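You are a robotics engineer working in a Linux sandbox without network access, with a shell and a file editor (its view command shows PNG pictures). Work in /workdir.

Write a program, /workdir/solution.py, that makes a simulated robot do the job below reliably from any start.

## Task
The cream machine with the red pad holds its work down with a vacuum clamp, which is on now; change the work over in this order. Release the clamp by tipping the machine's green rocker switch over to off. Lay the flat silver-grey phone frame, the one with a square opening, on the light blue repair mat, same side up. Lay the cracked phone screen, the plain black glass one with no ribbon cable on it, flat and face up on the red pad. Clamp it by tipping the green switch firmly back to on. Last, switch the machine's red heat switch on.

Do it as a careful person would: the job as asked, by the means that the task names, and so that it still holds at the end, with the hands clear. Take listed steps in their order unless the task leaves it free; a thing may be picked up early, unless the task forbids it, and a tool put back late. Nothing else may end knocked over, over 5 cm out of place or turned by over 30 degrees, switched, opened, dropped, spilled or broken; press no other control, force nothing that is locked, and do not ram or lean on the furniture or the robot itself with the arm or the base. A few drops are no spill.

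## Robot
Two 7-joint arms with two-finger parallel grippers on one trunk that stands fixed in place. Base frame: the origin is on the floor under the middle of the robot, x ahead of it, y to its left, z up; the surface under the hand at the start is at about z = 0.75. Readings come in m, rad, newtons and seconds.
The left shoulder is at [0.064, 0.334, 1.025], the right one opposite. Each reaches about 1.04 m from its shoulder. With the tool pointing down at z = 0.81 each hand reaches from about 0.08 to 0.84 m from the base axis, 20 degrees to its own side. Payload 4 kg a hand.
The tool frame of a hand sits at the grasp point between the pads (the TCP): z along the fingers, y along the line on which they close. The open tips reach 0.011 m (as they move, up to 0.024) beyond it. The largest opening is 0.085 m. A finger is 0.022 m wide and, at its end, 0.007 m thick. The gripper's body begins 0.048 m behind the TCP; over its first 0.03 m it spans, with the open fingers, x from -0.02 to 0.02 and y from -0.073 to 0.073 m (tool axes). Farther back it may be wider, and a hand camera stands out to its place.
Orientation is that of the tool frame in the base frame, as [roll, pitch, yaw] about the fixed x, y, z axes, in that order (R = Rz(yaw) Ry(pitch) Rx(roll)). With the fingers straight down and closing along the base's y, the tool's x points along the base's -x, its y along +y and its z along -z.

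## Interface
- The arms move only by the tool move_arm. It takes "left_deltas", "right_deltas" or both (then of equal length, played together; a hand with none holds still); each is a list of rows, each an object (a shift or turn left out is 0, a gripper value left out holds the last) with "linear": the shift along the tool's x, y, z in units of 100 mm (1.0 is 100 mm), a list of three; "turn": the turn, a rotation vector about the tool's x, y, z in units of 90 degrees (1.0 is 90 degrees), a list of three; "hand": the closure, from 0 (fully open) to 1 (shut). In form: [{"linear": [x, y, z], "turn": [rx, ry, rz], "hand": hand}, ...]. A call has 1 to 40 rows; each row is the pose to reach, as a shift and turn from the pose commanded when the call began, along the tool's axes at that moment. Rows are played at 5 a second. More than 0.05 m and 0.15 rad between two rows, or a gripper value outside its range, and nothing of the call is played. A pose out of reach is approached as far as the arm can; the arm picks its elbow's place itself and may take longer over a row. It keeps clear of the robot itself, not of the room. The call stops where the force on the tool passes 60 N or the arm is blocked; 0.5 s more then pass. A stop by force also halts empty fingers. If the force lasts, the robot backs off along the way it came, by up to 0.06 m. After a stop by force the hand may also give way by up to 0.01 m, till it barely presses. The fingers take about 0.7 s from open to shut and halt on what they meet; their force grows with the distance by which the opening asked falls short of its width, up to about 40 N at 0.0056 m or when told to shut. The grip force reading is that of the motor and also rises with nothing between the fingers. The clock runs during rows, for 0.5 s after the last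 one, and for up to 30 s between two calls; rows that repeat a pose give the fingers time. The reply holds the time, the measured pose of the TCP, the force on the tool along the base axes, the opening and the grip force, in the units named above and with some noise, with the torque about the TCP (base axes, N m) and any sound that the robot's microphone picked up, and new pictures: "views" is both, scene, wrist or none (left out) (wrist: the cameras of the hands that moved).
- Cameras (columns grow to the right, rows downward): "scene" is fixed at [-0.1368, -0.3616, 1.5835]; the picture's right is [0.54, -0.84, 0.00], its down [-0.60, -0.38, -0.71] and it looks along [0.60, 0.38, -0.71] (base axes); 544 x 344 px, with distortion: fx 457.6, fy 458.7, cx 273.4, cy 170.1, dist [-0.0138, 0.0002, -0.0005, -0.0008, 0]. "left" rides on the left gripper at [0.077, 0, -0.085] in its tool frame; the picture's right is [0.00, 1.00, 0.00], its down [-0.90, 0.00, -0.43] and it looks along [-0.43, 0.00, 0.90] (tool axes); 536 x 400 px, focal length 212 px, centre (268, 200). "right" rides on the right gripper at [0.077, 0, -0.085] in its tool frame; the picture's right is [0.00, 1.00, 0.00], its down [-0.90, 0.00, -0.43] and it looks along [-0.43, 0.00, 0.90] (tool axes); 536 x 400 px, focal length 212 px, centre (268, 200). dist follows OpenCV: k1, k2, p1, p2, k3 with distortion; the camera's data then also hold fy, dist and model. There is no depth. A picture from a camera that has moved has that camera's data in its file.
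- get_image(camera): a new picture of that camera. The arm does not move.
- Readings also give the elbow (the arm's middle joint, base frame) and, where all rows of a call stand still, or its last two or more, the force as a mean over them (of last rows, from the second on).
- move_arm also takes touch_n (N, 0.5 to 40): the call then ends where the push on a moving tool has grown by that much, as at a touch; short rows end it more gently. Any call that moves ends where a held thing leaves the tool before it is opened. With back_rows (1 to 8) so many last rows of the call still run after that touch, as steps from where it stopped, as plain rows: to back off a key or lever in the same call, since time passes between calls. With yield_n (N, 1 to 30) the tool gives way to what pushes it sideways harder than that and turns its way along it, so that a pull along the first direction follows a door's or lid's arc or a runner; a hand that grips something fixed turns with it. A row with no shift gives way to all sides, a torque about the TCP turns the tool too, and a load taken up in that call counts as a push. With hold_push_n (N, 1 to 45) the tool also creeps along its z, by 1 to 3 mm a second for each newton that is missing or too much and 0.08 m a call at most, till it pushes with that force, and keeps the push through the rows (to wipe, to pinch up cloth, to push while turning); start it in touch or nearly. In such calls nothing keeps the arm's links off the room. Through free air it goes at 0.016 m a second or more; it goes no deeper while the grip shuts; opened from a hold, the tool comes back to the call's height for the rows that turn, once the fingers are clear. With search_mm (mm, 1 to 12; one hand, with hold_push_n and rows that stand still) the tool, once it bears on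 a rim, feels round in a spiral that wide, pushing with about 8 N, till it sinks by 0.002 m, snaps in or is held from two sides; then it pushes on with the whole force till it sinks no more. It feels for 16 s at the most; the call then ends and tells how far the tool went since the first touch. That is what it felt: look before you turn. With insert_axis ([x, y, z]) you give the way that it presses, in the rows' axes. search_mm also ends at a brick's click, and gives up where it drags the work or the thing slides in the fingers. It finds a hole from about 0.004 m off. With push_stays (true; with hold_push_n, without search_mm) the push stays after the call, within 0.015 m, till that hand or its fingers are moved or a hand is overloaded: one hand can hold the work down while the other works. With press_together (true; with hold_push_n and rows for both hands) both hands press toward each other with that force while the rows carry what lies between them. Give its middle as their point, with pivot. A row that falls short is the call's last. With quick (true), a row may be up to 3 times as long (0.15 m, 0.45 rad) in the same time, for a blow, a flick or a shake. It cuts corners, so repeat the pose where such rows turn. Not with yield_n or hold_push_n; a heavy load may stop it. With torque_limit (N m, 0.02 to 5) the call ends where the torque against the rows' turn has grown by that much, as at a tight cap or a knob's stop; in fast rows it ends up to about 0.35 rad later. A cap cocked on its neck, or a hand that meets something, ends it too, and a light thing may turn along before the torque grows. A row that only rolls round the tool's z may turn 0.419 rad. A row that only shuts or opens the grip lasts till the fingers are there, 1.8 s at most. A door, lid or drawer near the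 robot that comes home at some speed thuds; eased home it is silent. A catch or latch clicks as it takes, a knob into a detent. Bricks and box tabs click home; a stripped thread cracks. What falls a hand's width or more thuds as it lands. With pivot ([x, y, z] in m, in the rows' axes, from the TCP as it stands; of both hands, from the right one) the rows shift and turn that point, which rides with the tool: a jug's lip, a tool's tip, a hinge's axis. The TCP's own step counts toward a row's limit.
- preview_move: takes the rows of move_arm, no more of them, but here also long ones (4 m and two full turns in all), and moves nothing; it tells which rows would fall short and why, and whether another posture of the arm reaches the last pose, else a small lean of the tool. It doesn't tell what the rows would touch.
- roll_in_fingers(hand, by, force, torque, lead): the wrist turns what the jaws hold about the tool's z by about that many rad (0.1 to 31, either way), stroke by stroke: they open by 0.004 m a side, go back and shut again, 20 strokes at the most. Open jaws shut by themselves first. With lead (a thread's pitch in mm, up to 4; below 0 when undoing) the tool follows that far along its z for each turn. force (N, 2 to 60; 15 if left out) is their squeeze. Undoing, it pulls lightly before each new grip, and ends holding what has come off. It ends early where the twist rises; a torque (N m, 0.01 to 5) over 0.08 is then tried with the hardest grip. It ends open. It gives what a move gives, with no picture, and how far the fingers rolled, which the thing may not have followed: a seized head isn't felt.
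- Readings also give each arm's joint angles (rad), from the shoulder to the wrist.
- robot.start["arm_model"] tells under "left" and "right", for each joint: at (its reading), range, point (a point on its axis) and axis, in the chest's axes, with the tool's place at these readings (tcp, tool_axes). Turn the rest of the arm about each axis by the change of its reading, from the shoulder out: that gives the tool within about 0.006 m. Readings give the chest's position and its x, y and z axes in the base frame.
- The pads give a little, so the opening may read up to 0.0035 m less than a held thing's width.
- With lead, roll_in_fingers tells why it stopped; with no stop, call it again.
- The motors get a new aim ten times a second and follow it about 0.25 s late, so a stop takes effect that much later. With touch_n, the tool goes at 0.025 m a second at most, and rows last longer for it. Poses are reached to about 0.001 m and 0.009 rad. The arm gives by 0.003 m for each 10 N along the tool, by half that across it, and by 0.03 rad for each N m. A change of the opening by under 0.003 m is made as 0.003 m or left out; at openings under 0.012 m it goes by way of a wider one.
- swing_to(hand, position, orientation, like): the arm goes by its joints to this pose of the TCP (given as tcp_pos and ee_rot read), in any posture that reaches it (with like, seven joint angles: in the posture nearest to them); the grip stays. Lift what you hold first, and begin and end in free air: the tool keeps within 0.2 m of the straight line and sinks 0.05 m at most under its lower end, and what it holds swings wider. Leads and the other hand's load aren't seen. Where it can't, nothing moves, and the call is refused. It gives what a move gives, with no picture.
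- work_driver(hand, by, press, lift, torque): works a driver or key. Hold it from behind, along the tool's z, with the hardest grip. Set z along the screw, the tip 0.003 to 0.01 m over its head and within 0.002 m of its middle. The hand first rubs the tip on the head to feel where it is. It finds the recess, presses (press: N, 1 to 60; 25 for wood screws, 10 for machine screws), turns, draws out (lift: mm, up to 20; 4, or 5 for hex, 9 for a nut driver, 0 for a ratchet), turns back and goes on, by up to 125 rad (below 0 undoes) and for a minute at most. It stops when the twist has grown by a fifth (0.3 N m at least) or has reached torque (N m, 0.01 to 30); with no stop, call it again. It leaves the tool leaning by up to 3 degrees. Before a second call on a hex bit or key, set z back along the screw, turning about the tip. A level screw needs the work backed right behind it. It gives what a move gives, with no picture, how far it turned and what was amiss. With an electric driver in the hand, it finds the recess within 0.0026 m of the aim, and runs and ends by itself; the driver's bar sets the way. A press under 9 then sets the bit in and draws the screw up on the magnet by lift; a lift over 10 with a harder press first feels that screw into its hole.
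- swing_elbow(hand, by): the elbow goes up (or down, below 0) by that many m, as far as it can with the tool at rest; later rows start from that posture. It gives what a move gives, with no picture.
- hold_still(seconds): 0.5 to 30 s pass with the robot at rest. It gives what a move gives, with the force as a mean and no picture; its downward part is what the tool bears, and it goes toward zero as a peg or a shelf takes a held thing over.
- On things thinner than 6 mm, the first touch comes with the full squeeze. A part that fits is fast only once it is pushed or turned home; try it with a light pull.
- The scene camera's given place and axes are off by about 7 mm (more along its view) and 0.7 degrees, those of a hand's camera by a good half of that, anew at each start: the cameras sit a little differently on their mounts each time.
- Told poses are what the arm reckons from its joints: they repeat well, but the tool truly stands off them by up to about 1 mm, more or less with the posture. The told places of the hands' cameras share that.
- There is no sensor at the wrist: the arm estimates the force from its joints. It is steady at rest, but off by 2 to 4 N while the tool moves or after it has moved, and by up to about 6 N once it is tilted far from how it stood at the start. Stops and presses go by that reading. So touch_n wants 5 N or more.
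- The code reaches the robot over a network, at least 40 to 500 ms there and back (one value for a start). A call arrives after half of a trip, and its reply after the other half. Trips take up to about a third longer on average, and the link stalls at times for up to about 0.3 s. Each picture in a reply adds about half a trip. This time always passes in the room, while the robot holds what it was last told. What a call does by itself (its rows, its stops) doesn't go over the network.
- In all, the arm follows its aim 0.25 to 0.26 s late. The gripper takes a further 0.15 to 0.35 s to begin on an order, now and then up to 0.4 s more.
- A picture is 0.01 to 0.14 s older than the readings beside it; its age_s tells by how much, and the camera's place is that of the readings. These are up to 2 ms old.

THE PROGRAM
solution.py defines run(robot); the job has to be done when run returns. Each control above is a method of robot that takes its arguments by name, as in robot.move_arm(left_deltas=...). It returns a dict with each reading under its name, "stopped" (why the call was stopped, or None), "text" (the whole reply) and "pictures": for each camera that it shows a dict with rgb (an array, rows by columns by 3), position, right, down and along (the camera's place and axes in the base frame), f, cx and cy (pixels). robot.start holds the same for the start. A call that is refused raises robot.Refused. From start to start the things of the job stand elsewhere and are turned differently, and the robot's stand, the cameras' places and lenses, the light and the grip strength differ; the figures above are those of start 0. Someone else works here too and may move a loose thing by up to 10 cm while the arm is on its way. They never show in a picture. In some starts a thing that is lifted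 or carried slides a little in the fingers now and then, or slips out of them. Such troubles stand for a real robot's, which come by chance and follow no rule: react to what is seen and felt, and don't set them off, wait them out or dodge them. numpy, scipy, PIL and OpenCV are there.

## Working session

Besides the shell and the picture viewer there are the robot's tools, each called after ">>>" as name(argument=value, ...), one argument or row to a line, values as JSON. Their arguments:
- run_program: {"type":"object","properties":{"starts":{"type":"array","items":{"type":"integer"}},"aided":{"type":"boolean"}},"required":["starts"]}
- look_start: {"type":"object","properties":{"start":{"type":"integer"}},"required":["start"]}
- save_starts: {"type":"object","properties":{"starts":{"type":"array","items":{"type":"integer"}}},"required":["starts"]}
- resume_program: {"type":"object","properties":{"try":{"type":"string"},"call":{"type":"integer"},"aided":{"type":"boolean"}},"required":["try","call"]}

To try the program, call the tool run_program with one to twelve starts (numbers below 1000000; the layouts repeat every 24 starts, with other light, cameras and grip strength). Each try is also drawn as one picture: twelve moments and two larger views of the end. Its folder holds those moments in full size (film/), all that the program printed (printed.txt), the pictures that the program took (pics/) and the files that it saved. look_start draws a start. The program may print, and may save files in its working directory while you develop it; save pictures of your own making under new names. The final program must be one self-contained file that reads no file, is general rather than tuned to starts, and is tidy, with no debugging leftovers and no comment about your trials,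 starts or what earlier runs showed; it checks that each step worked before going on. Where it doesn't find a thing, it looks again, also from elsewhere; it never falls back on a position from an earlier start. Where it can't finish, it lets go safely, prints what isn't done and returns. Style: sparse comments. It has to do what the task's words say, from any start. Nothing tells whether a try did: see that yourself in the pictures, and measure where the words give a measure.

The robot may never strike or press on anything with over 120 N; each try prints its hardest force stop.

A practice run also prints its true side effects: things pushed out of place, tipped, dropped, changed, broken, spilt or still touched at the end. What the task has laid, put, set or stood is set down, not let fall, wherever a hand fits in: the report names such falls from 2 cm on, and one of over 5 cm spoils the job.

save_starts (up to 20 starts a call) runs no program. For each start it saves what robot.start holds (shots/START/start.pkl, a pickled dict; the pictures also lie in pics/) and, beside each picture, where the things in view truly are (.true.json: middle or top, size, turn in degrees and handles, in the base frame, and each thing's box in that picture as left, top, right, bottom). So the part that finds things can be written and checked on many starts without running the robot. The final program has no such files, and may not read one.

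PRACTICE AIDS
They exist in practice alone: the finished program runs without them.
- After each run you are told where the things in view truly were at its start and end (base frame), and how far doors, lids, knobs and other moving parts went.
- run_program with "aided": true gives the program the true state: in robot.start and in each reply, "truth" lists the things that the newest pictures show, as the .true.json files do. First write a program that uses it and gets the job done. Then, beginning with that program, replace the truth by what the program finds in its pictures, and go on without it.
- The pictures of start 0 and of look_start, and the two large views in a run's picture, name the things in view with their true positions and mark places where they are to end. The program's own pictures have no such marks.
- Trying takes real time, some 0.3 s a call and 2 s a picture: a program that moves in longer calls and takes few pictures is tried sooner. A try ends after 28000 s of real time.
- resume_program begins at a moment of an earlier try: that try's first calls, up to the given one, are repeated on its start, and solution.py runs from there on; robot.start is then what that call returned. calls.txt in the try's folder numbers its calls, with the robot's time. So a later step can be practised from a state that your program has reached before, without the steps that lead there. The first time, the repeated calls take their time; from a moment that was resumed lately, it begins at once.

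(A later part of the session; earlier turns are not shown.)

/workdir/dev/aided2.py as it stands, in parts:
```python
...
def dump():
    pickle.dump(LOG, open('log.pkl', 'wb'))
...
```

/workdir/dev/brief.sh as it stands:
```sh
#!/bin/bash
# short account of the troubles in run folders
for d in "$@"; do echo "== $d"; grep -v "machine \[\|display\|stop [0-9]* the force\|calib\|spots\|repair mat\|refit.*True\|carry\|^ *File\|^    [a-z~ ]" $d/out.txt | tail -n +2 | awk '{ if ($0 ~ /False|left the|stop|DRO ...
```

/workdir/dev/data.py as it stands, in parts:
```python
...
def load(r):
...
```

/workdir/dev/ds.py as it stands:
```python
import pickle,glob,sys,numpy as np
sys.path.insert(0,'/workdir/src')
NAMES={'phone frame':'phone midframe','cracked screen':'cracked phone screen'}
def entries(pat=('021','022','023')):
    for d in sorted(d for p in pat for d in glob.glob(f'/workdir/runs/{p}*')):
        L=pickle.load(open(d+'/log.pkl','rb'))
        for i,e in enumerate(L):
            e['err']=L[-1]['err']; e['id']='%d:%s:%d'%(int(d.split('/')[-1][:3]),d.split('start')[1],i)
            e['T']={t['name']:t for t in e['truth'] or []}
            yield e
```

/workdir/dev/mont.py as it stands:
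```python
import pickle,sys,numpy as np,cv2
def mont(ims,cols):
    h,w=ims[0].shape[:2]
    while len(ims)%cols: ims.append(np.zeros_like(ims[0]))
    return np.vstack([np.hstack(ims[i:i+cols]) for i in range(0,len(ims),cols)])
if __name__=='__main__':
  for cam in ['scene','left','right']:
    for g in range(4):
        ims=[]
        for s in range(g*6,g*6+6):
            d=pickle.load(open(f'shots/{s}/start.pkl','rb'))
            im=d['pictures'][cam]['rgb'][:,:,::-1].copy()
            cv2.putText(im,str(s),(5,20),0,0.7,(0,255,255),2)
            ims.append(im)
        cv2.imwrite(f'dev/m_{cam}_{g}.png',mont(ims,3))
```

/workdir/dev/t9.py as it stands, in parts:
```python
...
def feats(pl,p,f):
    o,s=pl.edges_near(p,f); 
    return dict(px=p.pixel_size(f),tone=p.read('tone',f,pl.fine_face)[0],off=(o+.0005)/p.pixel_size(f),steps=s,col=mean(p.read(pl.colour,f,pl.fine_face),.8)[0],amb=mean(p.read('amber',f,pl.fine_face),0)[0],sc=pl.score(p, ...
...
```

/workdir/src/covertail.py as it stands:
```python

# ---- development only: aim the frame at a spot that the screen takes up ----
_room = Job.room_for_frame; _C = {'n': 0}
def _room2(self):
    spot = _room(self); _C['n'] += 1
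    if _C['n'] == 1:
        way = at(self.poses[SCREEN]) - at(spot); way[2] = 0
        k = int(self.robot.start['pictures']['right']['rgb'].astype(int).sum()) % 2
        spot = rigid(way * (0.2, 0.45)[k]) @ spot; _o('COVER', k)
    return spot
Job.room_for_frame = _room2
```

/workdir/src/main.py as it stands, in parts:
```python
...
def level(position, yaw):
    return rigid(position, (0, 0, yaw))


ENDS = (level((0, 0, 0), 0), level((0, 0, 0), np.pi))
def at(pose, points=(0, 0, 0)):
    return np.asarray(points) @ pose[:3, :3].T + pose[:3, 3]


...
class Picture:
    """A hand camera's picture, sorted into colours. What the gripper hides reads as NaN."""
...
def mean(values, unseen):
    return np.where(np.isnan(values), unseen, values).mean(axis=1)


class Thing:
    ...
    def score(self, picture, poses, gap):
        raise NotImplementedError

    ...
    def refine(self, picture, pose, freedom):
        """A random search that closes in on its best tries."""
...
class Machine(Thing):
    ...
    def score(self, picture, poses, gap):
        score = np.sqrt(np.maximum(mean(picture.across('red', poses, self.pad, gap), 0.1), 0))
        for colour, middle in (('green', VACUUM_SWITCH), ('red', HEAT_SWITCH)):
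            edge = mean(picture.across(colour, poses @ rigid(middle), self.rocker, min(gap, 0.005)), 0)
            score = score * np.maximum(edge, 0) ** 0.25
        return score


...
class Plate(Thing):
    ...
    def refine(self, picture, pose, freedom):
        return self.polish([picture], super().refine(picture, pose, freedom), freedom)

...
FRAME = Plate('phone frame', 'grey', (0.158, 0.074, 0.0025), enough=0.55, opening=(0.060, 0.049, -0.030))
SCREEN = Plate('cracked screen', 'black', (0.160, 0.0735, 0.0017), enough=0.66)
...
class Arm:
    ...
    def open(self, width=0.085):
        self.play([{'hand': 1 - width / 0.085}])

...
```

>>> run_program(
  starts=[21,13,2,7],
  aided=true,
)

```text
start 21: the program ran to its end; ended at 493 s after 255 calls; force stops 0; side effects: none; picture: runs/025_start21/film.png
truly, at the start (base frame, m): vacuum switch middle [0.4, -0.205, 0.811], turned to 9.0 degrees (shut -9.0, open 9.0); phone midframe middle [0.483, -0.265, 0.832], turned 75.0 degrees; silicone repair mat middle [0.497, 0.151, 0.753], turned -90.0 degrees; cracked phone screen middle [0.397, 0.213, 0.754], turned -93.0 degrees; separator pad top [0.5, -0.255, 0.83], turned -90.0 degrees; heat switch middle [0.4, -0.175, 0.811], turned to -9.0 degrees (shut -9.0, open 9.0); temperature dial middle [0.399, -0.325, 0.818], turned to 0.0 degrees (shut 0.0, open 270.0); heated screen separator middle [0.462, -0.255, 0.79], turned -90.0 degrees; cross precision screwdriver middle [0.487, 0.01, 0.759], turned 26.0 degrees; tweezer leaf middle [0.439, 0.021, 0.757], turned to -0.0 degrees (shut 0.0, open 3.0); cleaning brush middle [0.508, 0.076, 0.761], turned 45.0 degrees; flux syringe middle [0.48, -0.017, 0.759], turned 26.0 degrees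; black tweezers middle [0.437, 0.018, 0.754], turned -132.0 degrees; flux brush middle [0.502, 0.006, 0.756], turned 26.0 degrees; steel probe middle [0.498, 0.026, 0.755], turned 18.0 degrees; small glue tube middle [0.427, -0.008, 0.757], turned -142.0 degrees
truly, at the end (base frame, m): vacuum switch middle [0.4, -0.205, 0.811], turned to 9.0 degrees (shut -9.0, open 9.0); phone midframe middle [0.389, 0.105, 0.754], turned 90.0 degrees; silicone repair mat middle [0.497, 0.151, 0.753], turned -90.0 degrees; cracked phone screen middle [0.499, -0.256, 0.831], turned -90.0 degrees; separator pad top [0.5, -0.255, 0.83], turned -90.0 degrees; heat switch middle [0.4, -0.175, 0.811], turned to 9.0 degrees (shut -9.0, open 9.0); temperature dial middle [0.399, -0.325, 0.818], turned to 0.0 degrees (shut 0.0, open 270.0); heated screen separator middle [0.462, -0.255, 0.79], turned -90.0 degrees; curing box lid middle [0.504, -0.55, 0.804], turned to -0.0 degrees (shut 0.0, open 105.0); uv curing box middle [0.476, -0.55, 0.773], turned -90.0 degrees; heated screen separator cord middle [0.661, -0.245, 0.76]; flat precision screwdriver middle [0.605, -0.122, 0.755], turned 3.0 degrees; star precision screwdriver middle [0.6, -0.095, 0.755], turned -6.0 degrees; curing start button middle [0.416, -0.63, 0.798], slid to -0.0 (shut 0.0, open 0.003); flux syringe middle [0.48, -0.017, 0.759], turned 25.0 degrees; small glue tube middle [0.427, -0.008, 0.757], turned -142.0 degrees
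truly, parts that move: vacuum switch turns from -9 (shut) to 9 (open) degrees: 9 at the start, -9 to 9 on the way, 9 at the end; heat switch turns from -9 (shut) to 9 (open) degrees: -9 at the start, -9 to 9 on the way, 9 at the end; temperature dial turns from 0 (shut) to 270 (open) degrees: 0 at the start, 0 to 0 on the way, 0 at the end; tweezer leaf turns from 0 (shut) to 3 (open) degrees: -0 at the start, -0 to 0.1 on the way, -0 at the end; microscope head slides from 0 (shut) to 30 (open) mm: 30 at the start, 30 to 30 on the way, 30 at the end; focus knob turns from 0 (shut) to 270 (open) degrees: 269.8 at the start, 269.8 to 269.8 on the way, 269.8 at the end; curing box lid turns from 0 (shut) to 105 (open) degrees: -0 at the start, -0 to -0 on the way, -0 at the end; curing start button slides from 0 (shut) to 3 (open) mm: -0 at the start, -0 to -0 on the way, -0 at the end
Done: the frame is on the mat, the screen is clamped on the pad and the heat is on.

start 13: the program ran to its end; ended at 438 s after 214 calls; force stops 0; side effects: none; picture: runs/025_start13/film.png
truly, at the start (base frame, m): vacuum switch middle [0.4, -0.155, 0.811], turned to 9.0 degrees (shut -9.0, open 9.0); phone midframe middle [0.496, -0.23, 0.832], turned 97.0 degrees; silicone repair mat middle [0.497, 0.202, 0.753], turned -90.0 degrees; cracked phone screen middle [0.397, 0.263, 0.754], turned -93.0 degrees; separator pad top [0.5, -0.205, 0.83], turned -90.0 degrees; heat switch middle [0.4, -0.125, 0.811], turned to -9.0 degrees (shut -9.0, open 9.0); temperature dial middle [0.399, -0.275, 0.818], turned to 0.0 degrees (shut 0.0, open 270.0); heated screen separator middle [0.462, -0.205, 0.79], turned -90.0 degrees; small glue tube middle [0.427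, 0.042, 0.757], turned -142.0 degrees; tweezer leaf middle [0.439, 0.071, 0.757], turned to -0.0 degrees (shut 0.0, open 3.0); cross precision screwdriver middle [0.487, 0.06, 0.759], turned 26.0 degrees; black tweezers middle [0.437, 0.068, 0.754], turned -132.0 degrees; flux syringe middle [0.48, 0.033, 0.759], turned 26.0 degrees; flux brush middle [0.502, 0.056, 0.756], turned 26.0 degrees; steel probe middle [0.498, 0.076, 0.755], turned 18.0 degrees; cleaning brush middle [0.508, 0.126, 0.761], turned 45.0 degrees
truly, at the end (base frame, m): vacuum switch middle [0.4, -0.155, 0.811], turned to 9.0 degrees (shut -9.0, open 9.0); phone midframe middle [0.388, 0.153, 0.754], turned 90.0 degrees; silicone repair mat middle [0.496, 0.202, 0.753], turned -90.0 degrees; cracked phone screen middle [0.5, -0.206, 0.831], turned -90.0 degrees; separator pad top [0.5, -0.205, 0.83], turned -90.0 degrees; heat switch middle [0.4, -0.125, 0.811], turned to 9.0 degrees (shut -9.0, open 9.0); temperature dial middle [0.399, -0.275, 0.818], turned to 0.0 degrees (shut 0.0, open 270.0); heated screen separator middle [0.463, -0.205, 0.79], turned -90.0 degrees; curing box lid middle [0.504, -0.5, 0.804], turned to -0.0 degrees (shut 0.0, open 105.0); uv curing box middle [0.476, -0.5, 0.773], turned -90.0 degrees; heated screen separator cord middle [0.661, -0.195, 0.76]; flat precision screwdriver middle [0.605, -0.072, 0.755], turned 3.0 degrees; star precision screwdriver middle [0.6, -0.045, 0.755], turned -6.0 degrees; curing start button middle [0.416, -0.58, 0.798], slid to -0.0 (shut 0.0, open 0.003); flux syringe middle [0.48, 0.033, 0.759], turned 26.0 degrees; small glue tube middle [0.427, 0.042, 0.757], turned -142.0 degrees
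truly, parts that move: vacuum switch turns from -9 (shut) to 9 (open) degrees: 9 at the start, -9 to 9 on the way, 9 at the end; heat switch turns from -9 (shut) to 9 (open) degrees: -9 at the start, -9 to 9 on the way, 9 at the end; temperature dial turns from 0 (shut) to 270 (open) degrees: 0 at the start, 0 to 0 on the way, 0 at the end; tweezer leaf turns from 0 (shut) to 3 (open) degrees: -0 at the start, -0 to -0 on the way, -0 at the end; curing box lid turns from 0 (shut) to 105 (open) degrees: -0 at the start, -0 to -0 on the way, -0 at the end; curing start button slides from 0 (shut) to 3 (open) mm: -0 at the start, -0 to -0 on the way, -0 at the end; glass cleaner spray trigger turns from 0 (shut) to 20 (open) degrees: -0 at the start, -0 to -0 on the way, -0 at the end
Done: the frame is on the mat, the screen is clamped on the pad and the heat is on.

start 2: the program ran to its end; ended at 333 s after 199 calls; force stops 0; side effects: none; picture: runs/025_start2/film.png
truly, at the start (base frame, m): vacuum switch middle [0.4, -0.155, 0.811], turned to 9.0 degrees (shut -9.0, open 9.0); phone midframe middle [0.491, -0.237, 0.832], turned -110.0 degrees; silicone repair mat middle [0.497, 0.201, 0.753], turned -90.0 degrees; cracked phone screen middle [0.397, 0.263, 0.754], turned -93.0 degrees; separator pad top [0.5, -0.205, 0.83], turned -90.0 degrees; heat switch middle [0.4, -0.125, 0.811], turned to -9.0 degrees (shut -9.0, open 9.0); temperature dial middle [0.399, -0.275, 0.818], turned to 0.0 degrees (shut 0.0, open 270.0); heated screen separator middle [0.462, -0.205, 0.79], turned -90.0 degrees; curing box lid middle [0.504, -0.5, 0.804], turned to -0.0 degrees (shut 0.0, open 105.0); heated screen separator cord middle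 [0.661, -0.195, 0.76]; uv curing box middle [0.476, -0.5, 0.773], turned -90.0 degrees; cleaning brush middle [0.508, 0.126, 0.761], turned 45.0 degrees; flat precision screwdriver middle [0.605, -0.072, 0.755], turned 3.0 degrees; tweezer leaf middle [0.439, 0.071, 0.757], turned to -0.0 degrees (shut 0.0, open 3.0); black tweezers middle [0.437, 0.068, 0.754], turned -132.0 degrees; cross precision screwdriver middle [0.487, 0.06, 0.759], turned 26.0 degrees
truly, at the end (base frame, m): vacuum switch middle [0.4, -0.155, 0.811], turned to 9.0 degrees (shut -9.0, open 9.0); phone midframe middle [0.393, 0.157, 0.754], turned -90.0 degrees; silicone repair mat middle [0.497, 0.201, 0.753], turned -90.0 degrees; cracked phone screen middle [0.501, -0.206, 0.831], turned -90.0 degrees; separator pad top [0.5, -0.205, 0.83], turned -90.0 degrees; heat switch middle [0.4, -0.125, 0.811], turned to 9.0 degrees (shut -9.0, open 9.0); temperature dial middle [0.399, -0.275, 0.818], turned to 0.0 degrees (shut 0.0, open 270.0); heated screen separator middle [0.462, -0.205, 0.79], turned -90.0 degrees; curing box lid middle [0.504, -0.5, 0.804], turned to -0.0 degrees (shut 0.0, open 105.0); uv curing box middle [0.476, -0.5, 0.773], turned -90.0 degrees; heated screen separator cord middle [0.661, -0.195, 0.76]; flat precision screwdriver middle [0.605, -0.072, 0.755], turned 3.0 degrees; star precision screwdriver middle [0.6, -0.045, 0.755], turned -6.0 degrees; flux syringe middle [0.48, 0.033, 0.759], turned 26.0 degrees; small glue tube middle [0.427, 0.042, 0.757], turned -142.0 degrees; cross precision screwdriver middle [0.487, 0.06, 0.759], turned 26.0 degrees
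truly, parts that move: vacuum switch turns from -9 (shut) to 9 (open) degrees: 9 at the start, -9 to 9 on the way, 9 at the end; heat switch turns from -9 (shut) to 9 (open) degrees: -9 at the start, -9 to 9 on the way, 9 at the end; temperature dial turns from 0 (shut) to 270 (open) degrees: 0 at the start, 0 to 0 on the way, 0 at the end; curing box lid turns from 0 (shut) to 105 (open) degrees: -0 at the start, -0 to -0 on the way, -0 at the end; tweezer leaf turns from 0 (shut) to 3 (open) degrees: -0 at the start, -0 to -0 on the way, -0 at the end; glass cleaner spray trigger turns from 0 (shut) to 20 (open) degrees: -0 at the start, -0 to -0 on the way, -0 at the end; curing start button slides from 0 (shut) to 3 (open) mm: -0 at the start, -0 to -0 on the way, -0 at the end
Done: the frame is on the mat, the screen is clamped on the pad and the heat is on.

start 7: the program ran to its end; ended at 332 s after 199 calls; force stops 0; side effects: none; picture: runs/025_start7/film.png
truly, at the start (base frame, m): vacuum switch middle [0.35, -0.155, 0.811], turned to 9.0 degrees (shut -9.0, open 9.0); phone midframe middle [0.464, -0.239, 0.832], turned -105.0 degrees; silicone repair mat middle [0.447, 0.201, 0.753], turned -90.0 degrees; cracked phone screen middle [0.347, 0.263, 0.754], turned -93.0 degrees; separator pad top [0.45, -0.205, 0.83], turned -90.0 degrees; heat switch middle [0.35, -0.125, 0.811], turned to -9.0 degrees (shut -9.0, open 9.0); temperature dial middle [0.349, -0.275, 0.818], turned to 0.0 degrees (shut 0.0, open 270.0); cleaning brush middle [0.458, 0.126, 0.761], turned 45.0 degrees; nylon pry stick middle [0.452, 0.09, 0.754], turned 26.0 degrees; steel probe middle [0.448, 0.076, 0.755], turned 18.0 degrees; cross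 precision screwdriver middle [0.437, 0.06, 0.759], turned 26.0 degrees; flux brush middle [0.452, 0.056, 0.756], turned 26.0 degrees; tweezer leaf middle [0.389, 0.071, 0.757], turned to -0.0 degrees (shut 0.0, open 3.0); flux syringe middle [0.43, 0.033, 0.759], turned 26.0 degrees; black tweezers middle [0.387, 0.068, 0.754], turned -132.0 degrees; phone circuit board middle [0.526, 0.126, 0.754], turned -92.0 degrees
truly, at the end (base frame, m): vacuum switch middle [0.35, -0.155, 0.811], turned to 9.0 degrees (shut -9.0, open 9.0); phone midframe middle [0.341, 0.153, 0.754], turned -90.0 degrees; silicone repair mat middle [0.447, 0.201, 0.753], turned -90.0 degrees; cracked phone screen middle [0.451, -0.206, 0.831], turned -90.0 degrees; separator pad top [0.45, -0.205, 0.83], turned -90.0 degrees; heat switch middle [0.35, -0.125, 0.811], turned to 9.0 degrees (shut -9.0, open 9.0); temperature dial middle [0.349, -0.275, 0.818], turned to 0.0 degrees (shut 0.0, open 270.0); heated screen separator middle [0.412, -0.205, 0.79], turned -90.0 degrees; curing box lid middle [0.454, -0.5, 0.804], turned to -0.0 degrees (shut 0.0, open 105.0); uv curing box middle [0.426, -0.5, 0.773], turned -90.0 degrees; heated screen separator cord middle [0.611, -0.195, 0.76]; flat precision screwdriver middle [0.555, -0.072, 0.755], turned 3.0 degrees; star precision screwdriver middle [0.55, -0.045, 0.755], turned -6.0 degrees; curing start button middle [0.366, -0.58, 0.798], slid to -0.0 (shut 0.0, open 0.003); flux syringe middle [0.43, 0.033, 0.759], turned 26.0 degrees; small glue tube middle [0.377, 0.042, 0.757], turned -142.0 degrees
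truly, parts that move: vacuum switch turns from -9 (shut) to 9 (open) degrees: 9 at the start, -9 to 9 on the way, 9 at the end; heat switch turns from -9 (shut) to 9 (open) degrees: -9 at the start, -9 to 9 on the way, 9 at the end; temperature dial turns from 0 (shut) to 270 (open) degrees: 0 at the start, 0 to 0 on the way, 0 at the end; tweezer leaf turns from 0 (shut) to 3 (open) degrees: -0 at the start, -0 to -0 on the way, -0 at the end; curing box lid turns from 0 (shut) to 105 (open) degrees: -0 at the start, -0 to -0 on the way, -0 at the end; glass cleaner spray trigger turns from 0 (shut) to 20 (open) degrees: -0 at the start, -0 to -0 on the way, -0 at the end; curing start button slides from 0 (shut) to 3 (open) mm: -0 at the start, -0 to -0 on the way, -0 at the end
Done: the frame is on the mat, the screen is clamped on the pad and the heat is on.
```

```bash
cd /workdir; dev/brief.sh runs/025*
```

```text
== runs/025_start13
 111.7 stop 4 SLIP [0.398 0.268 0.805] [1.4, -0.6, -0.3] w 0.0653
 125.8 located #22 cracked screen [0.397 0.262 0.754] y-93.4 t0.3 TRUE [0.397, 0.263, 0.754] -93.0 0
 125.8 grip [-0.005 0. 0.016] y0.0 t161.1 +0.32 bend 0.64 goal [0.394 0.32 0.755] y-90.0 t0.0
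 139.7 lower -4.0
 142.7 pick True 0.0723 16.2 [0.99, 0.986, 0.023, 1.246, -0.309, 0.644, 0.757]
 208.4 DROP phone frame [ 0.502 -0.06 0.863]
 222.5 located #37 phone frame [ 0.501 -0.066 0.8 ] y-270.7 t36.9 TRUE [0.501, -0.066, 0.801] 90.0 37
 222.5 grip [ 0.007 -0. 0.015] y-180.0 t167.4 +0.22 bend 1.30 goal [0.389 0.152 0.755] y-270.0 t0.0
 237.2 lower None
 240.3 pick True 0.0739 21.9 [0.78, 0.955, 0.105, 1.23, 0.229, 1.258, 0.754]
 252.7 refit #41 [ 2. -3.9 -4. ] [ 0. 0. -0.5] False [0.393 0.153 0.765] TRUE [0.389, 0.152, 0.768] 90.0 6
 258.6 lower 4.8
 268.9 located #42 phone frame [0.389 0.152 0.753] y-270.0 t0.3 TRUE [0.388, 0.153, 0.754] 90.0 0
 276.6 located #44 cracked screen [0.395 0.321 0.754] y-270.5 t0.5 TRUE [0.395, 0.322, 0.754] -90.0 0
 287.1 located #46 cracked screen [0.395 0.321 0.755] y-90.5 t1.1 TRUE [0.395, 0.322, 0.754] -90.0 0
 287.1 grip [-0.004 0. 0.017] y0.0 t154.8 +0.43 bend 0.61 goal [ 0.501 -0.207 0.832] y-90.0 t0.0
 301.6 lower -4.2
 305.1 pick True 0.0723 16.1 [0.932, 1.058, -0.145, 1.141, -0.204, 0.583, 0.733]
 318.2 DROP cracked screen [ 0.502 -0.04 0.865]
 332.7 located #51 cracked screen [ 0.507 -0.037 0.799] y-264.1 t23.7 TRUE [0.506, -0.037, 0.799] -83.0 24
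 332.7 grip [ 0.004 -0. 0.017] y-180.0 t154.8 +0.43 bend 0.93 goal [ 0.501 -0.207 0.832] y-270.0 t0.0
 347.4 lower None
 351.1 pick True 0.0723 15.8 [0.41, 0.826, -0.271, 1.445, 0.187, 0.922, 0.956]
 357.6 refit #55 [ 8. -0.2 -0.6] [-0. -0. -0.2] False [ 0.501 -0.199 0.848] TRUE [0.5, -0.206, 0.848] -90.0 1
 364.0 lower 5.5
 373.9 located #56 cracked screen [ 0.5 -0.207 0.832] y-270.2 t0.4 TRUE [0.5, -0.206, 0.831] -90.0 0
 382.4 located #58 phone frame [0.389 0.152 0.754] y-270.0 t0.2 TRUE [0.388, 0.153, 0.754] 90.0 0
 413.9 located #62 cracked screen [ 0.5 -0.207 0.832] y-270.4 t0.2 TRUE [0.5, -0.206, 0.831] -90.0 0
== runs/025_start2
 146.5 DROP phone frame [ 0.501 -0.065 0.863]
 158.5 located #33 phone frame [ 0.503 -0.073 0.804] y-90.2 t40.2 TRUE [0.502, -0.074, 0.804] -90.0 40
 158.5 grip [-0.007 0. 0.015] y0.0 t167.4 +0.22 bend 1.36 goal [0.393 0.158 0.755] y-90.0 t0.0
 170.7 lower None
 173.1 pick True 0.0739 18.7 [0.763, 0.979, 0.04, 1.196, 0.319, 1.325, 0.705]
 233.2 DROP cracked screen [ 0.501 -0.1 0.865]
 244.3 located #47 cracked screen [ 0.503 -0.08 0.808] y-270.1 t44.1 TRUE [0.502, -0.081, 0.807] -90.0 45
 244.3 grip [ 0.004 -0. 0.017] y-180.0 t154.8 +0.43 bend 1.18 goal [ 0.5 -0.205 0.832] y-270.1 t0.0
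 256.4 lower None
 259.5 pick True 0.0724 21.2 [0.545, 0.894, -0.26, 1.339, 0.476, 1.21, 0.599]
== runs/025_start21
 172.6 DROP phone frame [ 0.499 -0.112 0.862]
 185.8 located #33 phone frame [ 0.497 -0.118 0.802] y-271.5 t38.8 TRUE [0.497, -0.12, 0.803] 88.0 38
 185.8 grip [ 0.007 -0. 0.015] y-180.0 t167.4 +0.22 bend 1.20 goal [0.388 0.107 0.755] y-270.0 t0.0
 200.0 lower None
 203.6 pick True 0.0741 43.0 [0.703, 0.897, 0.03, 1.386, 0.358, 1.185, 0.682]
 204.9 stop 4 SLIP [ 0.497 -0.107 0.852] [0.7, 0.2, 0.1] w 0.0632
 217.4 located #38 phone frame [ 0.496 -0.121 0.802] y-272.4 t39.7 TRUE [0.497, -0.122, 0.804] 87.0 39
 217.4 grip [ 0.007 -0. 0.015] y-180.0 t167.4 +0.22 bend 1.23 goal [0.388 0.107 0.755] y-270.0 t0.0
 231.4 lower None
 234.7 pick True 0.0741 42.1 [0.689, 0.908, 0.009, 1.367, 0.37, 1.211, 0.677]
 296.0 stop 12 SLIP [0.479 0.02 0.807] [-2.6, 0.3, -1.4] w 0.0636
 315.4 located #52 cracked screen [0.434 0.049 0.763] y-107.9 t5.9 TRUE [0.435, 0.049, 0.762] -108.0 8
 315.4 grip [0.007 0. 0.015] y0.0 t167.4 -0.22 bend 1.07 goal [ 0.498 -0.255 0.832] y-89.8 t0.0
 335.1 lower None
 338.4 pick True 0.0728 37.7 [0.944, 0.927, 0.101, 1.344, 0.112, 1.047, 0.291]
 343.2 stop 5 SLIP [ 0.495 -0.049 0.801] [-0.7, -0.2, 2.0] w 0.0656
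 357.0 located #57 cracked screen [ 0.473 -0.006 0.767] y-275.7 t1.6 TRUE [0.473, -0.007, 0.767] -96.0 1
 357.0 grip [-0.011 0. 0.017] y-180.0 t154.8 +0.43 bend 0.50 goal [ 0.498 -0.255 0.832] y-269.8 t0.0
 371.1 lower None
 374.1 pick True 0.0724 33.6 [0.131, 0.812, -0.422, 1.866, -0.335, 0.319, 1.37]
 383.8 DROP cracked screen [ 0.498 -0.135 0.86 ]
 397.4 located #62 cracked screen [ 0.499 -0.097 0.794] y-269.9 t30.4 TRUE [0.499, -0.098, 0.795] -90.0 31
 397.4 grip [ 0.004 -0. 0.017] y-180.0 t154.8 +0.43 bend 0.87 goal [ 0.498 -0.255 0.832] y-269.8 t0.0
 411.3 lower None
 414.2 pick True 0.0728 37.2 [0.438, 0.775, -0.178, 1.567, 0.257, 0.878, 0.833]
== runs/025_start7
 147.4 DROP phone frame [ 0.452 -0.072 0.863]
 159.2 located #33 phone frame [ 0.452 -0.062 0.799] y-89.9 t35.5 TRUE [0.451, -0.062, 0.8] -90.0 36
 159.2 grip [-0.007 0. 0.015] y0.0 t167.4 +0.22 bend 1.19 goal [0.34 0.154 0.755] y-90.0 t0.0
 171.3 lower None
 174.4 pick True 0.074 41.1 [0.752, 0.881, -0.065, 1.403, 0.34, 1.182, 0.597]
 234.4 DROP cracked screen [ 0.452 -0.103 0.866]
 245.5 located #47 cracked screen [ 0.457 -0.048 0.796] y-89.8 t30.3 TRUE [0.456, -0.048, 0.795] -90.0 31
 245.5 grip [-0.004 0. 0.017] y0.0 t154.8 +0.43 bend 0.86 goal [ 0.451 -0.206 0.832] y-90.0 t0.0
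 257.7 lower None
 260.6 pick True 0.0727 33.1 [0.415, 0.801, -0.438, 1.592, 0.487, 0.92, 0.511]
```

```bash
cd /workdir; cat src/main.py src/devtail.py src/covertail.py > solution.py
```

```text
(no output)
```

>>> run_program(
  starts=[3,10],
  aided=true,
)

```text
start 3: the program ran to its end; ended at 392 s after 229 calls; force stops 0; side effects: none; picture: runs/026_start3/film.png
truly, at the start (base frame, m): vacuum switch middle [0.4, -0.155, 0.811], turned to 9.0 degrees (shut -9.0, open 9.0); phone midframe middle [0.514, -0.236, 0.832], turned -73.0 degrees; silicone repair mat middle [0.497, 0.201, 0.753], turned -90.0 degrees; cracked phone screen middle [0.397, 0.263, 0.754], turned -93.0 degrees; separator pad top [0.5, -0.205, 0.83], turned -90.0 degrees; heat switch middle [0.4, -0.125, 0.811], turned to -9.0 degrees (shut -9.0, open 9.0); temperature dial middle [0.399, -0.275, 0.818], turned to 0.0 degrees (shut 0.0, open 270.0); heated screen separator middle [0.462, -0.205, 0.79], turned -90.0 degrees; curing box lid middle [0.504, -0.5, 0.804], turned to -0.0 degrees (shut 0.0, open 105.0); uv curing box middle [0.476, -0.5, 0.773], turned -90.0 degrees; cleaning brush middle [0.508, 0.126, 0.761], turned 45.0 degrees; tweezer leaf middle [0.439, 0.071, 0.757], turned to -0.0 degrees (shut 0.0, open 3.0); black tweezers middle [0.437, 0.068, 0.754], turned -132.0 degrees; cross precision screwdriver middle [0.487, 0.06, 0.759], turned 26.0 degrees; nylon pry stick middle [0.502, 0.09, 0.754], turned 26.0 degrees; steel probe middle [0.498, 0.076, 0.755], turned 18.0 degrees
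truly, at the end (base frame, m): vacuum switch middle [0.4, -0.155, 0.811], turned to 9.0 degrees (shut -9.0, open 9.0); phone midframe middle [0.423, 0.153, 0.754], turned -119.0 degrees; silicone repair mat middle [0.497, 0.201, 0.753], turned -90.0 degrees; cracked phone screen middle [0.499, -0.204, 0.831], turned -90.0 degrees; separator pad top [0.5, -0.205, 0.83], turned -90.0 degrees; heat switch middle [0.4, -0.125, 0.811], turned to 9.0 degrees (shut -9.0, open 9.0); temperature dial middle [0.399, -0.275, 0.818], turned to 0.0 degrees (shut 0.0, open 270.0); heated screen separator middle [0.462, -0.205, 0.79], turned -90.0 degrees; curing box lid middle [0.504, -0.5, 0.804], turned to -0.0 degrees (shut 0.0, open 105.0); uv curing box middle [0.476, -0.5, 0.773], turned -90.0 degrees; heated screen separator cord middle [0.661, -0.195, 0.76]; flat precision screwdriver middle [0.605, -0.072, 0.755], turned 3.0 degrees; star precision screwdriver middle [0.6, -0.045, 0.755], turned -6.0 degrees; curing start button middle [0.416, -0.58, 0.798], slid to -0.0 (shut 0.0, open 0.003); flux syringe middle [0.48, 0.033, 0.759], turned 26.0 degrees; small glue tube middle [0.427, 0.042, 0.757], turned -142.0 degrees
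truly, parts that move: vacuum switch turns from -9 (shut) to 9 (open) degrees: 9 at the start, -9 to 9 on the way, 9 at the end; heat switch turns from -9 (shut) to 9 (open) degrees: -9 at the start, -9 to 9 on the way, 9 at the end; temperature dial turns from 0 (shut) to 270 (open) degrees: 0 at the start, 0 to 0 on the way, 0 at the end; curing box lid turns from 0 (shut) to 105 (open) degrees: -0 at the start, -0 to -0 on the way, -0 at the end; tweezer leaf turns from 0 (shut) to 3 (open) degrees: -0 at the start, -0 to -0 on the way, -0 at the end; curing start button slides from 0 (shut) to 3 (open) mm: -0 at the start, -0 to -0 on the way, -0 at the end; microscope head slides from 0 (shut) to 30 (open) mm: 30 at the start, 30 to 30 on the way, 30 at the end; focus knob turns from 0 (shut) to 270 (open) degrees: 269.8 at the start, 269.8 to 269.8 on the way, 269.8 at the end
Done: the frame is on the mat, the screen is clamped on the pad and the heat is on.

start 10: the program ran to its end; ended at 650 s after 373 calls; force stops 0; side effects: none; picture: runs/026_start10/film.png
truly, at the start (base frame, m): vacuum switch middle [0.35, -0.155, 0.811], turned to 9.0 degrees (shut -9.0, open 9.0); phone midframe middle [0.431, -0.175, 0.832], turned 84.0 degrees; silicone repair mat middle [0.447, 0.201, 0.753], turned -90.0 degrees; cracked phone screen middle [0.347, 0.263, 0.754], turned -93.0 degrees; separator pad top [0.45, -0.205, 0.83], turned -90.0 degrees; heat switch middle [0.35, -0.125, 0.811], turned to -9.0 degrees (shut -9.0, open 9.0); cleaning brush middle [0.458, 0.126, 0.761], turned 45.0 degrees; temperature dial middle [0.349, -0.275, 0.818], turned to 0.0 degrees (shut 0.0, open 270.0); nylon pry stick middle [0.452,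 0.09, 0.754], turned 26.0 degrees; steel probe middle [0.448, 0.076, 0.755], turned 18.0 degrees; tweezer leaf middle [0.389, 0.071, 0.757], turned to -0.0 degrees (shut 0.0, open 3.0); cross precision screwdriver middle [0.437, 0.06, 0.759], turned 26.0 degrees; black tweezers middle [0.387, 0.068, 0.754], turned -132.0 degrees; flux brush middle [0.452, 0.056, 0.756], turned 26.0 degrees; phone circuit board middle [0.526, 0.126, 0.754], turned -92.0 degrees; flux syringe middle [0.43, 0.033, 0.759], turned 26.0 degrees
truly, at the end (base frame, m): vacuum switch middle [0.35, -0.155, 0.811], turned to 9.0 degrees (shut -9.0, open 9.0); phone midframe middle [0.338, 0.155, 0.754], turned 88.0 degrees; silicone repair mat middle [0.447, 0.201, 0.753], turned -90.0 degrees; cracked phone screen middle [0.45, -0.204, 0.831], turned -89.0 degrees; separator pad top [0.45, -0.205, 0.83], turned -90.0 degrees; heat switch middle [0.35, -0.125, 0.811], turned to 9.0 degrees (shut -9.0, open 9.0); temperature dial middle [0.349, -0.275, 0.818], turned to 0.0 degrees (shut 0.0, open 270.0); heated screen separator middle [0.412, -0.205, 0.79], turned -90.0 degrees; curing box lid middle [0.454, -0.5, 0.804], turned to -0.0 degrees (shut 0.0, open 105.0); heated screen separator cord middle [0.611, -0.195, 0.76]; uv curing box middle [0.426, -0.5, 0.773], turned -90.0 degrees; flat precision screwdriver middle [0.555, -0.072, 0.755], turned 3.0 degrees; star precision screwdriver middle [0.55, -0.045, 0.755], turned -6.0 degrees; curing start button middle [0.366, -0.58, 0.798], slid to -0.0 (shut 0.0, open 0.003); flux syringe middle [0.43, 0.033, 0.759], turned 26.0 degrees; small glue tube middle [0.377, 0.042, 0.757], turned -142.0 degrees
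truly, parts that move: vacuum switch turns from -9 (shut) to 9 (open) degrees: 9 at the start, -9 to 9 on the way, 9 at the end; heat switch turns from -9 (shut) to 9 (open) degrees: -9 at the start, -9 to 9 on the way, 9 at the end; temperature dial turns from 0 (shut) to 270 (open) degrees: 0 at the start, 0 to 0 on the way, 0 at the end; tweezer leaf turns from 0 (shut) to 3 (open) degrees: -0 at the start, -0 to -0 on the way, -0 at the end; microscope head slides from 0 (shut) to 30 (open) mm: 30 at the start, 30 to 30 on the way, 30 at the end; curing box lid turns from 0 (shut) to 105 (open) degrees: -0 at the start, -0 to -0 on the way, -0 at the end; curing start button slides from 0 (shut) to 3 (open) mm: -0 at the start, -0 to -0 on the way, -0 at the end; glass cleaner spray trigger turns from 0 (shut) to 20 (open) degrees: -0 at the start, -0 to -0 on the way, -0 at the end
Done: the frame is on the mat, the screen is clamped on the pad and the heat is on.
```

```bash
cd /workdir; for d in runs/026_start*; do echo == $d; grep "located.*\(frame\|screen\)\|COVER\|False\|spots\|left the" $d/out.txt | sed 's/  */ /g' | cut -c1-115; done
```

```text
== runs/026_start10
 69.4 spots 0.004 0 0
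 69.4 spots 0.004 3443 0.03281194329203495
 76.8 located #17 cracked screen [0.348 0.264 0.753] y-93.1 t0.1 TRUE [0.347, 0.263, 0.754] -93.0 0
 94.7 stop 5 the held thing left the tool; the commanded pose is now the [0.345 0.328 0.806] [0.3, -0.6, -0.3] w 0.
 94.7 carry False 0.0645
 105.1 located #22 cracked screen [0.354 0.324 0.754] y-89.4 t0.7 TRUE [0.353, 0.324, 0.755] -90.0 0
 138.2 located #27 cracked screen [0.345 0.324 0.754] y-90.4 t0.2 TRUE [0.344, 0.323, 0.755] -90.0 0
 145.2 spots 0.004 39 0.006619696739760499
 145.2 COVER 1
 159.8 located #33 phone frame [ 0.432 -0.175 0.831] y-276.3 t1.8 TRUE [0.431, -0.175, 0.832] 84.0 0
 199.4 located #38 phone frame [0.344 0.23 0.755] y-270.2 t1.8 TRUE [0.342, 0.229, 0.756] 90.0 1
 296.2 located #63 phone frame [0.344 0.23 0.755] y-270.1 t1.8 TRUE [0.342, 0.229, 0.756] 90.0 1
 302.4 refit #66 [5.2 0.1 4.8] [0. 0. 0.1] False [0.343 0.235 0.76 ] TRUE [0.342, 0.229, 0.756] 90.0 1
 302.4 pick False 0.0853 0.0 [0.983, 0.869, -0.059, 1.478, -0.262, 0.527, 0.761]
 311.5 located #67 phone frame [0.344 0.23 0.755] y-270.1 t1.7 TRUE [0.342, 0.229, 0.756] 90.0 1
 350.8 located #72 phone frame [ 0.45 -0.208 0.831] y-269.4 t1.9 TRUE [0.45, -0.208, 0.832] 91.0 0
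 359.0 spots 0.004 41 0.00645410115126539
 368.2 located #77 phone frame [ 0.45 -0.208 0.832] y-269.4 t1.3 TRUE [0.45, -0.208, 0.832] 91.0 0
 374.5 refit #80 [ 11.9 -11.3 0.8] [0. 0. 0.1] False [ 0.461 -0.196 0.833] TRUE [0.46, -0.18, 0.832] 91.0 0
 374.5 pick False 0.0853 0.1 [0.051, 0.473, -0.136, 1.96, -0.251, 0.691, 1.602]
 386.5 located #82 phone frame [ 0.461 -0.179 0.832] y-269.3 t2.9 TRUE [0.46, -0.18, 0.832] 91.0 0
 400.2 pick False 0.0665 3.5 [0.093, 0.506, -0.187, 1.95, -0.187, 0.614, 1.487]
 408.6 located #86 phone frame [ 0.465 -0.179 0.833] y-269.0 t6.3 TRUE [0.465, -0.179, 0.832] 91.0 0
 424.4 pick False 0.0665 2.9 [0.567, 0.541, 0.061, 1.859, 0.304, 0.789, 0.829]
 433.0 located #90 phone frame [ 0.468 -0.179 0.831] y-268.6 t1.6 TRUE [0.468, -0.179, 0.832] 92.0 0
 439.4 refit #93 [4.1 0.1 3.1] [ 0. 0. -1.1] False [ 0.468 -0.175 0.836] TRUE [0.468, -0.179, 0.832] 92.0 0
 439.4 pick False 0.0853 0.1 [0.063, 0.546, -0.321, 1.848, -0.061, 0.705, 1.311]
 447.6 located #94 phone frame [ 0.468 -0.179 0.831] y-268.5 t1.3 TRUE [0.468, -0.179, 0.832] 92.0 0
 465.7 stop 4 the held thing left the tool; the commanded pose is now the [ 0.448 -0.12 0.863] [0.2, -0.2, -1.0] w 
 465.7 carry False 0.0633
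 474.8 located #98 phone frame [ 0.458 -0.159 0.831] y-267.5 t1.9 TRUE [0.458, -0.159, 0.832] 93.0 0
 499.4 stop 9 the held thing left the tool; the commanded pose is now the [0.341 0.146 0.806] [-0.1, 0.4, 0.4] w 0.
 499.4 carry False 0.0633
 511.4 located #103 phone frame [0.369 0.129 0.756] y-267.7 t2.7 TRUE [0.368, 0.129, 0.758] 92.0 3
 544.6 located #108 phone frame [0.339 0.155 0.753] y-271.5 t0.5 TRUE [0.338, 0.155, 0.754] 88.0 0
 550.5 located #110 cracked screen [0.345 0.324 0.754] y-270.4 t0.3 TRUE [0.344, 0.323, 0.755] -90.0 0
 555.7 located #112 cracked screen [0.345 0.324 0.754] y-90.4 t0.6 TRUE [0.344, 0.323, 0.755] -90.0 0
 594.5 located #117 cracked screen [ 0.451 -0.204 0.831] y-269.0 t0.5 TRUE [0.45, -0.204, 0.831] -89.0 0
 602.4 located #119 phone frame [0.339 0.155 0.753] y-271.5 t0.7 TRUE [0.338, 0.155, 0.754] 88.0 0
 629.3 located #123 cracked screen [ 0.451 -0.204 0.83 ] y-89.1 t0.4 TRUE [0.45, -0.204, 0.831] -89.0 0
== runs/026_start3
 67.3 spots 0.004 0 0
 67.3 spots 0.004 3459 0.032976913857630866
 74.5 located #17 cracked screen [0.397 0.263 0.754] y-93.0 t0.7 TRUE [0.397, 0.263, 0.754] -93.0 0
 106.2 located #22 cracked screen [0.394 0.326 0.753] y-270.3 t0.7 TRUE [0.394, 0.326, 0.755] -90.0 0
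 112.9 spots 0.004 84 0.006983814826224756
 112.9 COVER 0
 127.0 located #28 phone frame [ 0.513 -0.235 0.831] y-73.3 t1.2 TRUE [0.514, -0.236, 0.832] -73.0 0
 165.5 located #33 phone frame [0.415 0.186 0.754] y-118.5 t0.7 TRUE [0.415, 0.186, 0.755] -119.0 1
 171.9 located #35 cracked screen [0.393 0.326 0.754] y-90.3 t0.9 TRUE [0.394, 0.326, 0.755] -90.0 1
 178.1 located #37 phone frame [0.415 0.186 0.754] y-118.6 t0.7 TRUE [0.415, 0.186, 0.755] -119.0 1
 215.5 located #42 phone frame [ 0.499 -0.204 0.832] y-89.3 t1.0 TRUE [0.499, -0.204, 0.832] -89.0 0
 223.5 spots 0.004 91 0.007045030846944648
 232.8 located #47 phone frame [ 0.499 -0.203 0.831] y-89.3 t1.2 TRUE [0.499, -0.204, 0.832] -89.0 0
 238.8 refit #50 [-11.9 -11.7 -0.7] [0. 0. 0.3] False [ 0.487 -0.192 0.832] TRUE [0.487, -0.177, 0.832] -89.0 0
 238.8 pick False 0.0851 0.0 [0.108, 0.553, -0.054, 1.794, -0.271, 0.784, 1.621]
 251.6 located #52 phone frame [ 0.486 -0.176 0.832] y-89.0 t1.3 TRUE [0.487, -0.177, 0.832] -89.0 0
 290.2 located #57 phone frame [0.423 0.153 0.753] y-119.4 t0.4 TRUE [0.423, 0.153, 0.754] -119.0 0
 296.3 located #59 cracked screen [0.394 0.326 0.754] y-90.3 t1.1 TRUE [0.394, 0.326, 0.755] -90.0 0
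 301.3 located #61 cracked screen [0.394 0.326 0.754] y-90.4 t0.7 TRUE [0.394, 0.326, 0.755] -90.0 0
 338.8 located #66 cracked screen [ 0.499 -0.203 0.831] y-269.5 t0.5 TRUE [0.499, -0.204, 0.831] -90.0 0
 345.9 located #68 phone frame [0.423 0.153 0.753] y-119.4 t0.8 TRUE [0.423, 0.153, 0.754] -119.0 0
 371.6 located #72 cracked screen [ 0.499 -0.203 0.831] y-269.5 t0.4 TRUE [0.499, -0.204, 0.831] -90.0 0
```

```bash
cd /workdir; python dev/t13.py f 26:10:86 26:10:87 26:10:33
```

```text
(no output)
```

View /workdir/dev/v.png

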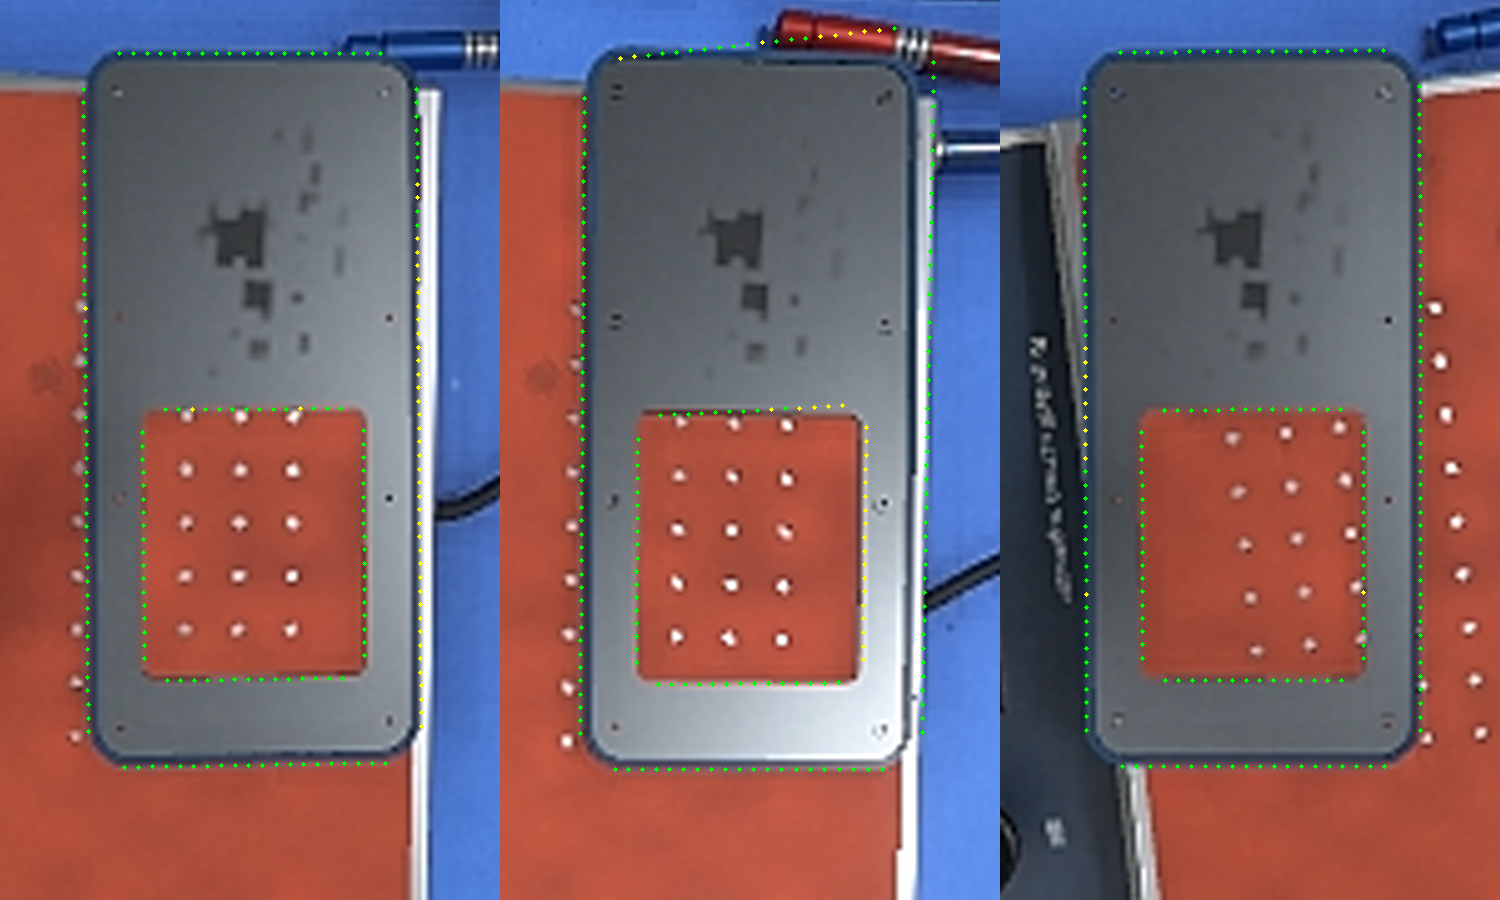

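```bash
cd /workdir; cat > dev/t15.py <<'E'
# true plates in all square-on views: features
import sys; sys.path.insert(0,'/workdir/dev')
import os; os.environ['OMP_NUM_THREADS']='1'; os.environ['OPENBLAS_NUM_THREADS']='1'
from ds import *
from main import *
from t9 import feats
from multiprocessing import Pool
def work(a):
    e,k=a; pl=(FRAME,SCREEN)[k]; t=e['T'][NAMES[pl.name]]; p=Picture(e['pic'],e['err'])
    fs=[pl.refine(p,level(t['centre'],np.radians(t['yaw']))@end,pl.freedom) for end in ENDS[:2-k]]
    f=max(fs,key=lambda f:pl.score(p,f,.002)[0])
    return dict(id=e['id'],name=pl.name,pose=f,t=t,**feats(pl,p,f))
if __name__=='__main__':
    E=[]
    for e in entries(sys.argv[1].split(',')):
        for k,pl in enumerate((FRAME,SCREEN)):
            t=e['T'].get(NAMES[pl.name])
            if t and t['tilt']<8 and norm(np.array(e['pic']['position'])-t['centre']-(0,0,.23))<.035: E.append((e,k))
    print(len(E))
    with Pool(2) as P: R=P.map(work,E,4)
    pickle.dump(R,open('/workdir/dev/true.pkl','wb'))
E
python dev/t15.py 019,020,021,022,023,024,025,026; cat > dev/t16.py <<'E'
import sys; sys.path.insert(0,'/workdir/dev')
from ds import *
from main import *
np.set_printoptions(suppress=True,precision=2,linewidth=200)
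R=pickle.load(open('/workdir/dev/cand.pkl','rb')); T=pickle.load(open('/workdir/dev/true.pkl','rb'))
def sh(c,rim=0.001):
    seen=~np.isnan(c['steps']); o=c['off']*c['px']; tol=max(1.3*c['px'],.0013)
    return ((c['steps']>.05)&(o<tol)&(o>-tol-rim)).sum()/max(seen.sum(),1)
def even(c,th=.1):
    t=c['tone']; t=t[~np.isnan(t[:,0])]
    return (norm(t-np.median(t,axis=0),axis=1)<th).mean()
def quad(c,pl,th):
    t=c['tone']; ok=~np.isnan(t[:,0]); t=t[ok]; x,y,_=pl.fine_face[ok].T
    A=np.c_[x*0+1,x,y,x*x]
    return (norm(t-A@np.linalg.lstsq(A,t,rcond=None)[0],axis=1)<th).mean()
for pl in (FRAME,SCREEN):
    def d(c): return 'sharp %.2f even %.2f quad %.2f/%.2f sc %.2f'%(sh(c),even(c),quad(c,pl,.05),quad(c,pl,.08),c['sc'])
    tp=[c for c in T if c['name']==pl.name]; fp={}
    for r in R:
        if r['name']!=pl.name: continue
        for c in r['c']:
            c['id']=r['id']
            if not(r['t'] and norm(at(c['pose'])-r['t']['centre'])<.03) and c['rest'] and (~np.isnan(c['steps'])).mean()>.85 and c['sc']>.5 and sh(c)>.65: fp[r['id'],tuple(at(c['pose']).round(2))]=c
    print('==',pl.name,len(tp),len(fp))
    for c in sorted(tp,key=sh)[:3]+sorted(tp,key=even)[:4]+sorted(tp,key=lambda c:quad(c,pl,.08))[:3]+sorted(tp,key=lambda c:c['sc'])[:2]: print(' T',c['id'],d(c))
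    if pl is FRAME:
        for c in sorted(fp.values(),key=lambda c:-quad(c,pl,.08))[:6]+sorted(fp.values(),key=lambda c:-sh(c)-.4*even(c))[:4]: print(' F',c['id'],d(c))
E
python dev/t16.py
```

```text
Traceback (most recent call last):
  File "/workdir/dev/t15.py", line 15, in <module>
    for e in entries(sys.argv[1].split(',')):
             ~~~~~~~^^^^^^^^^^^^^^^^^^^^^^^^
  File "/workdir/dev/ds.py", line 8, in entries
    e['err']=L[-1]['err']; e['id']='%d:%s:%d'%(int(d.split('/')[-1][:3]),d.split('start')[1],i)
             ~~~~~^^^^^^^
KeyError: 'err'
Traceback (most recent call last):
  File "/workdir/dev/t16.py", line 5, in <module>
    R=pickle.load(open('/workdir/dev/cand.pkl','rb')); T=pickle.load(open('/workdir/dev/true.pkl','rb'))
                                                                     ~~~~^^^^^^^^^^^^^^^^^^^^^^^^^^^^^^
FileNotFoundError: [Errno 2] No such file or directory: '/workdir/dev/true.pkl'
```

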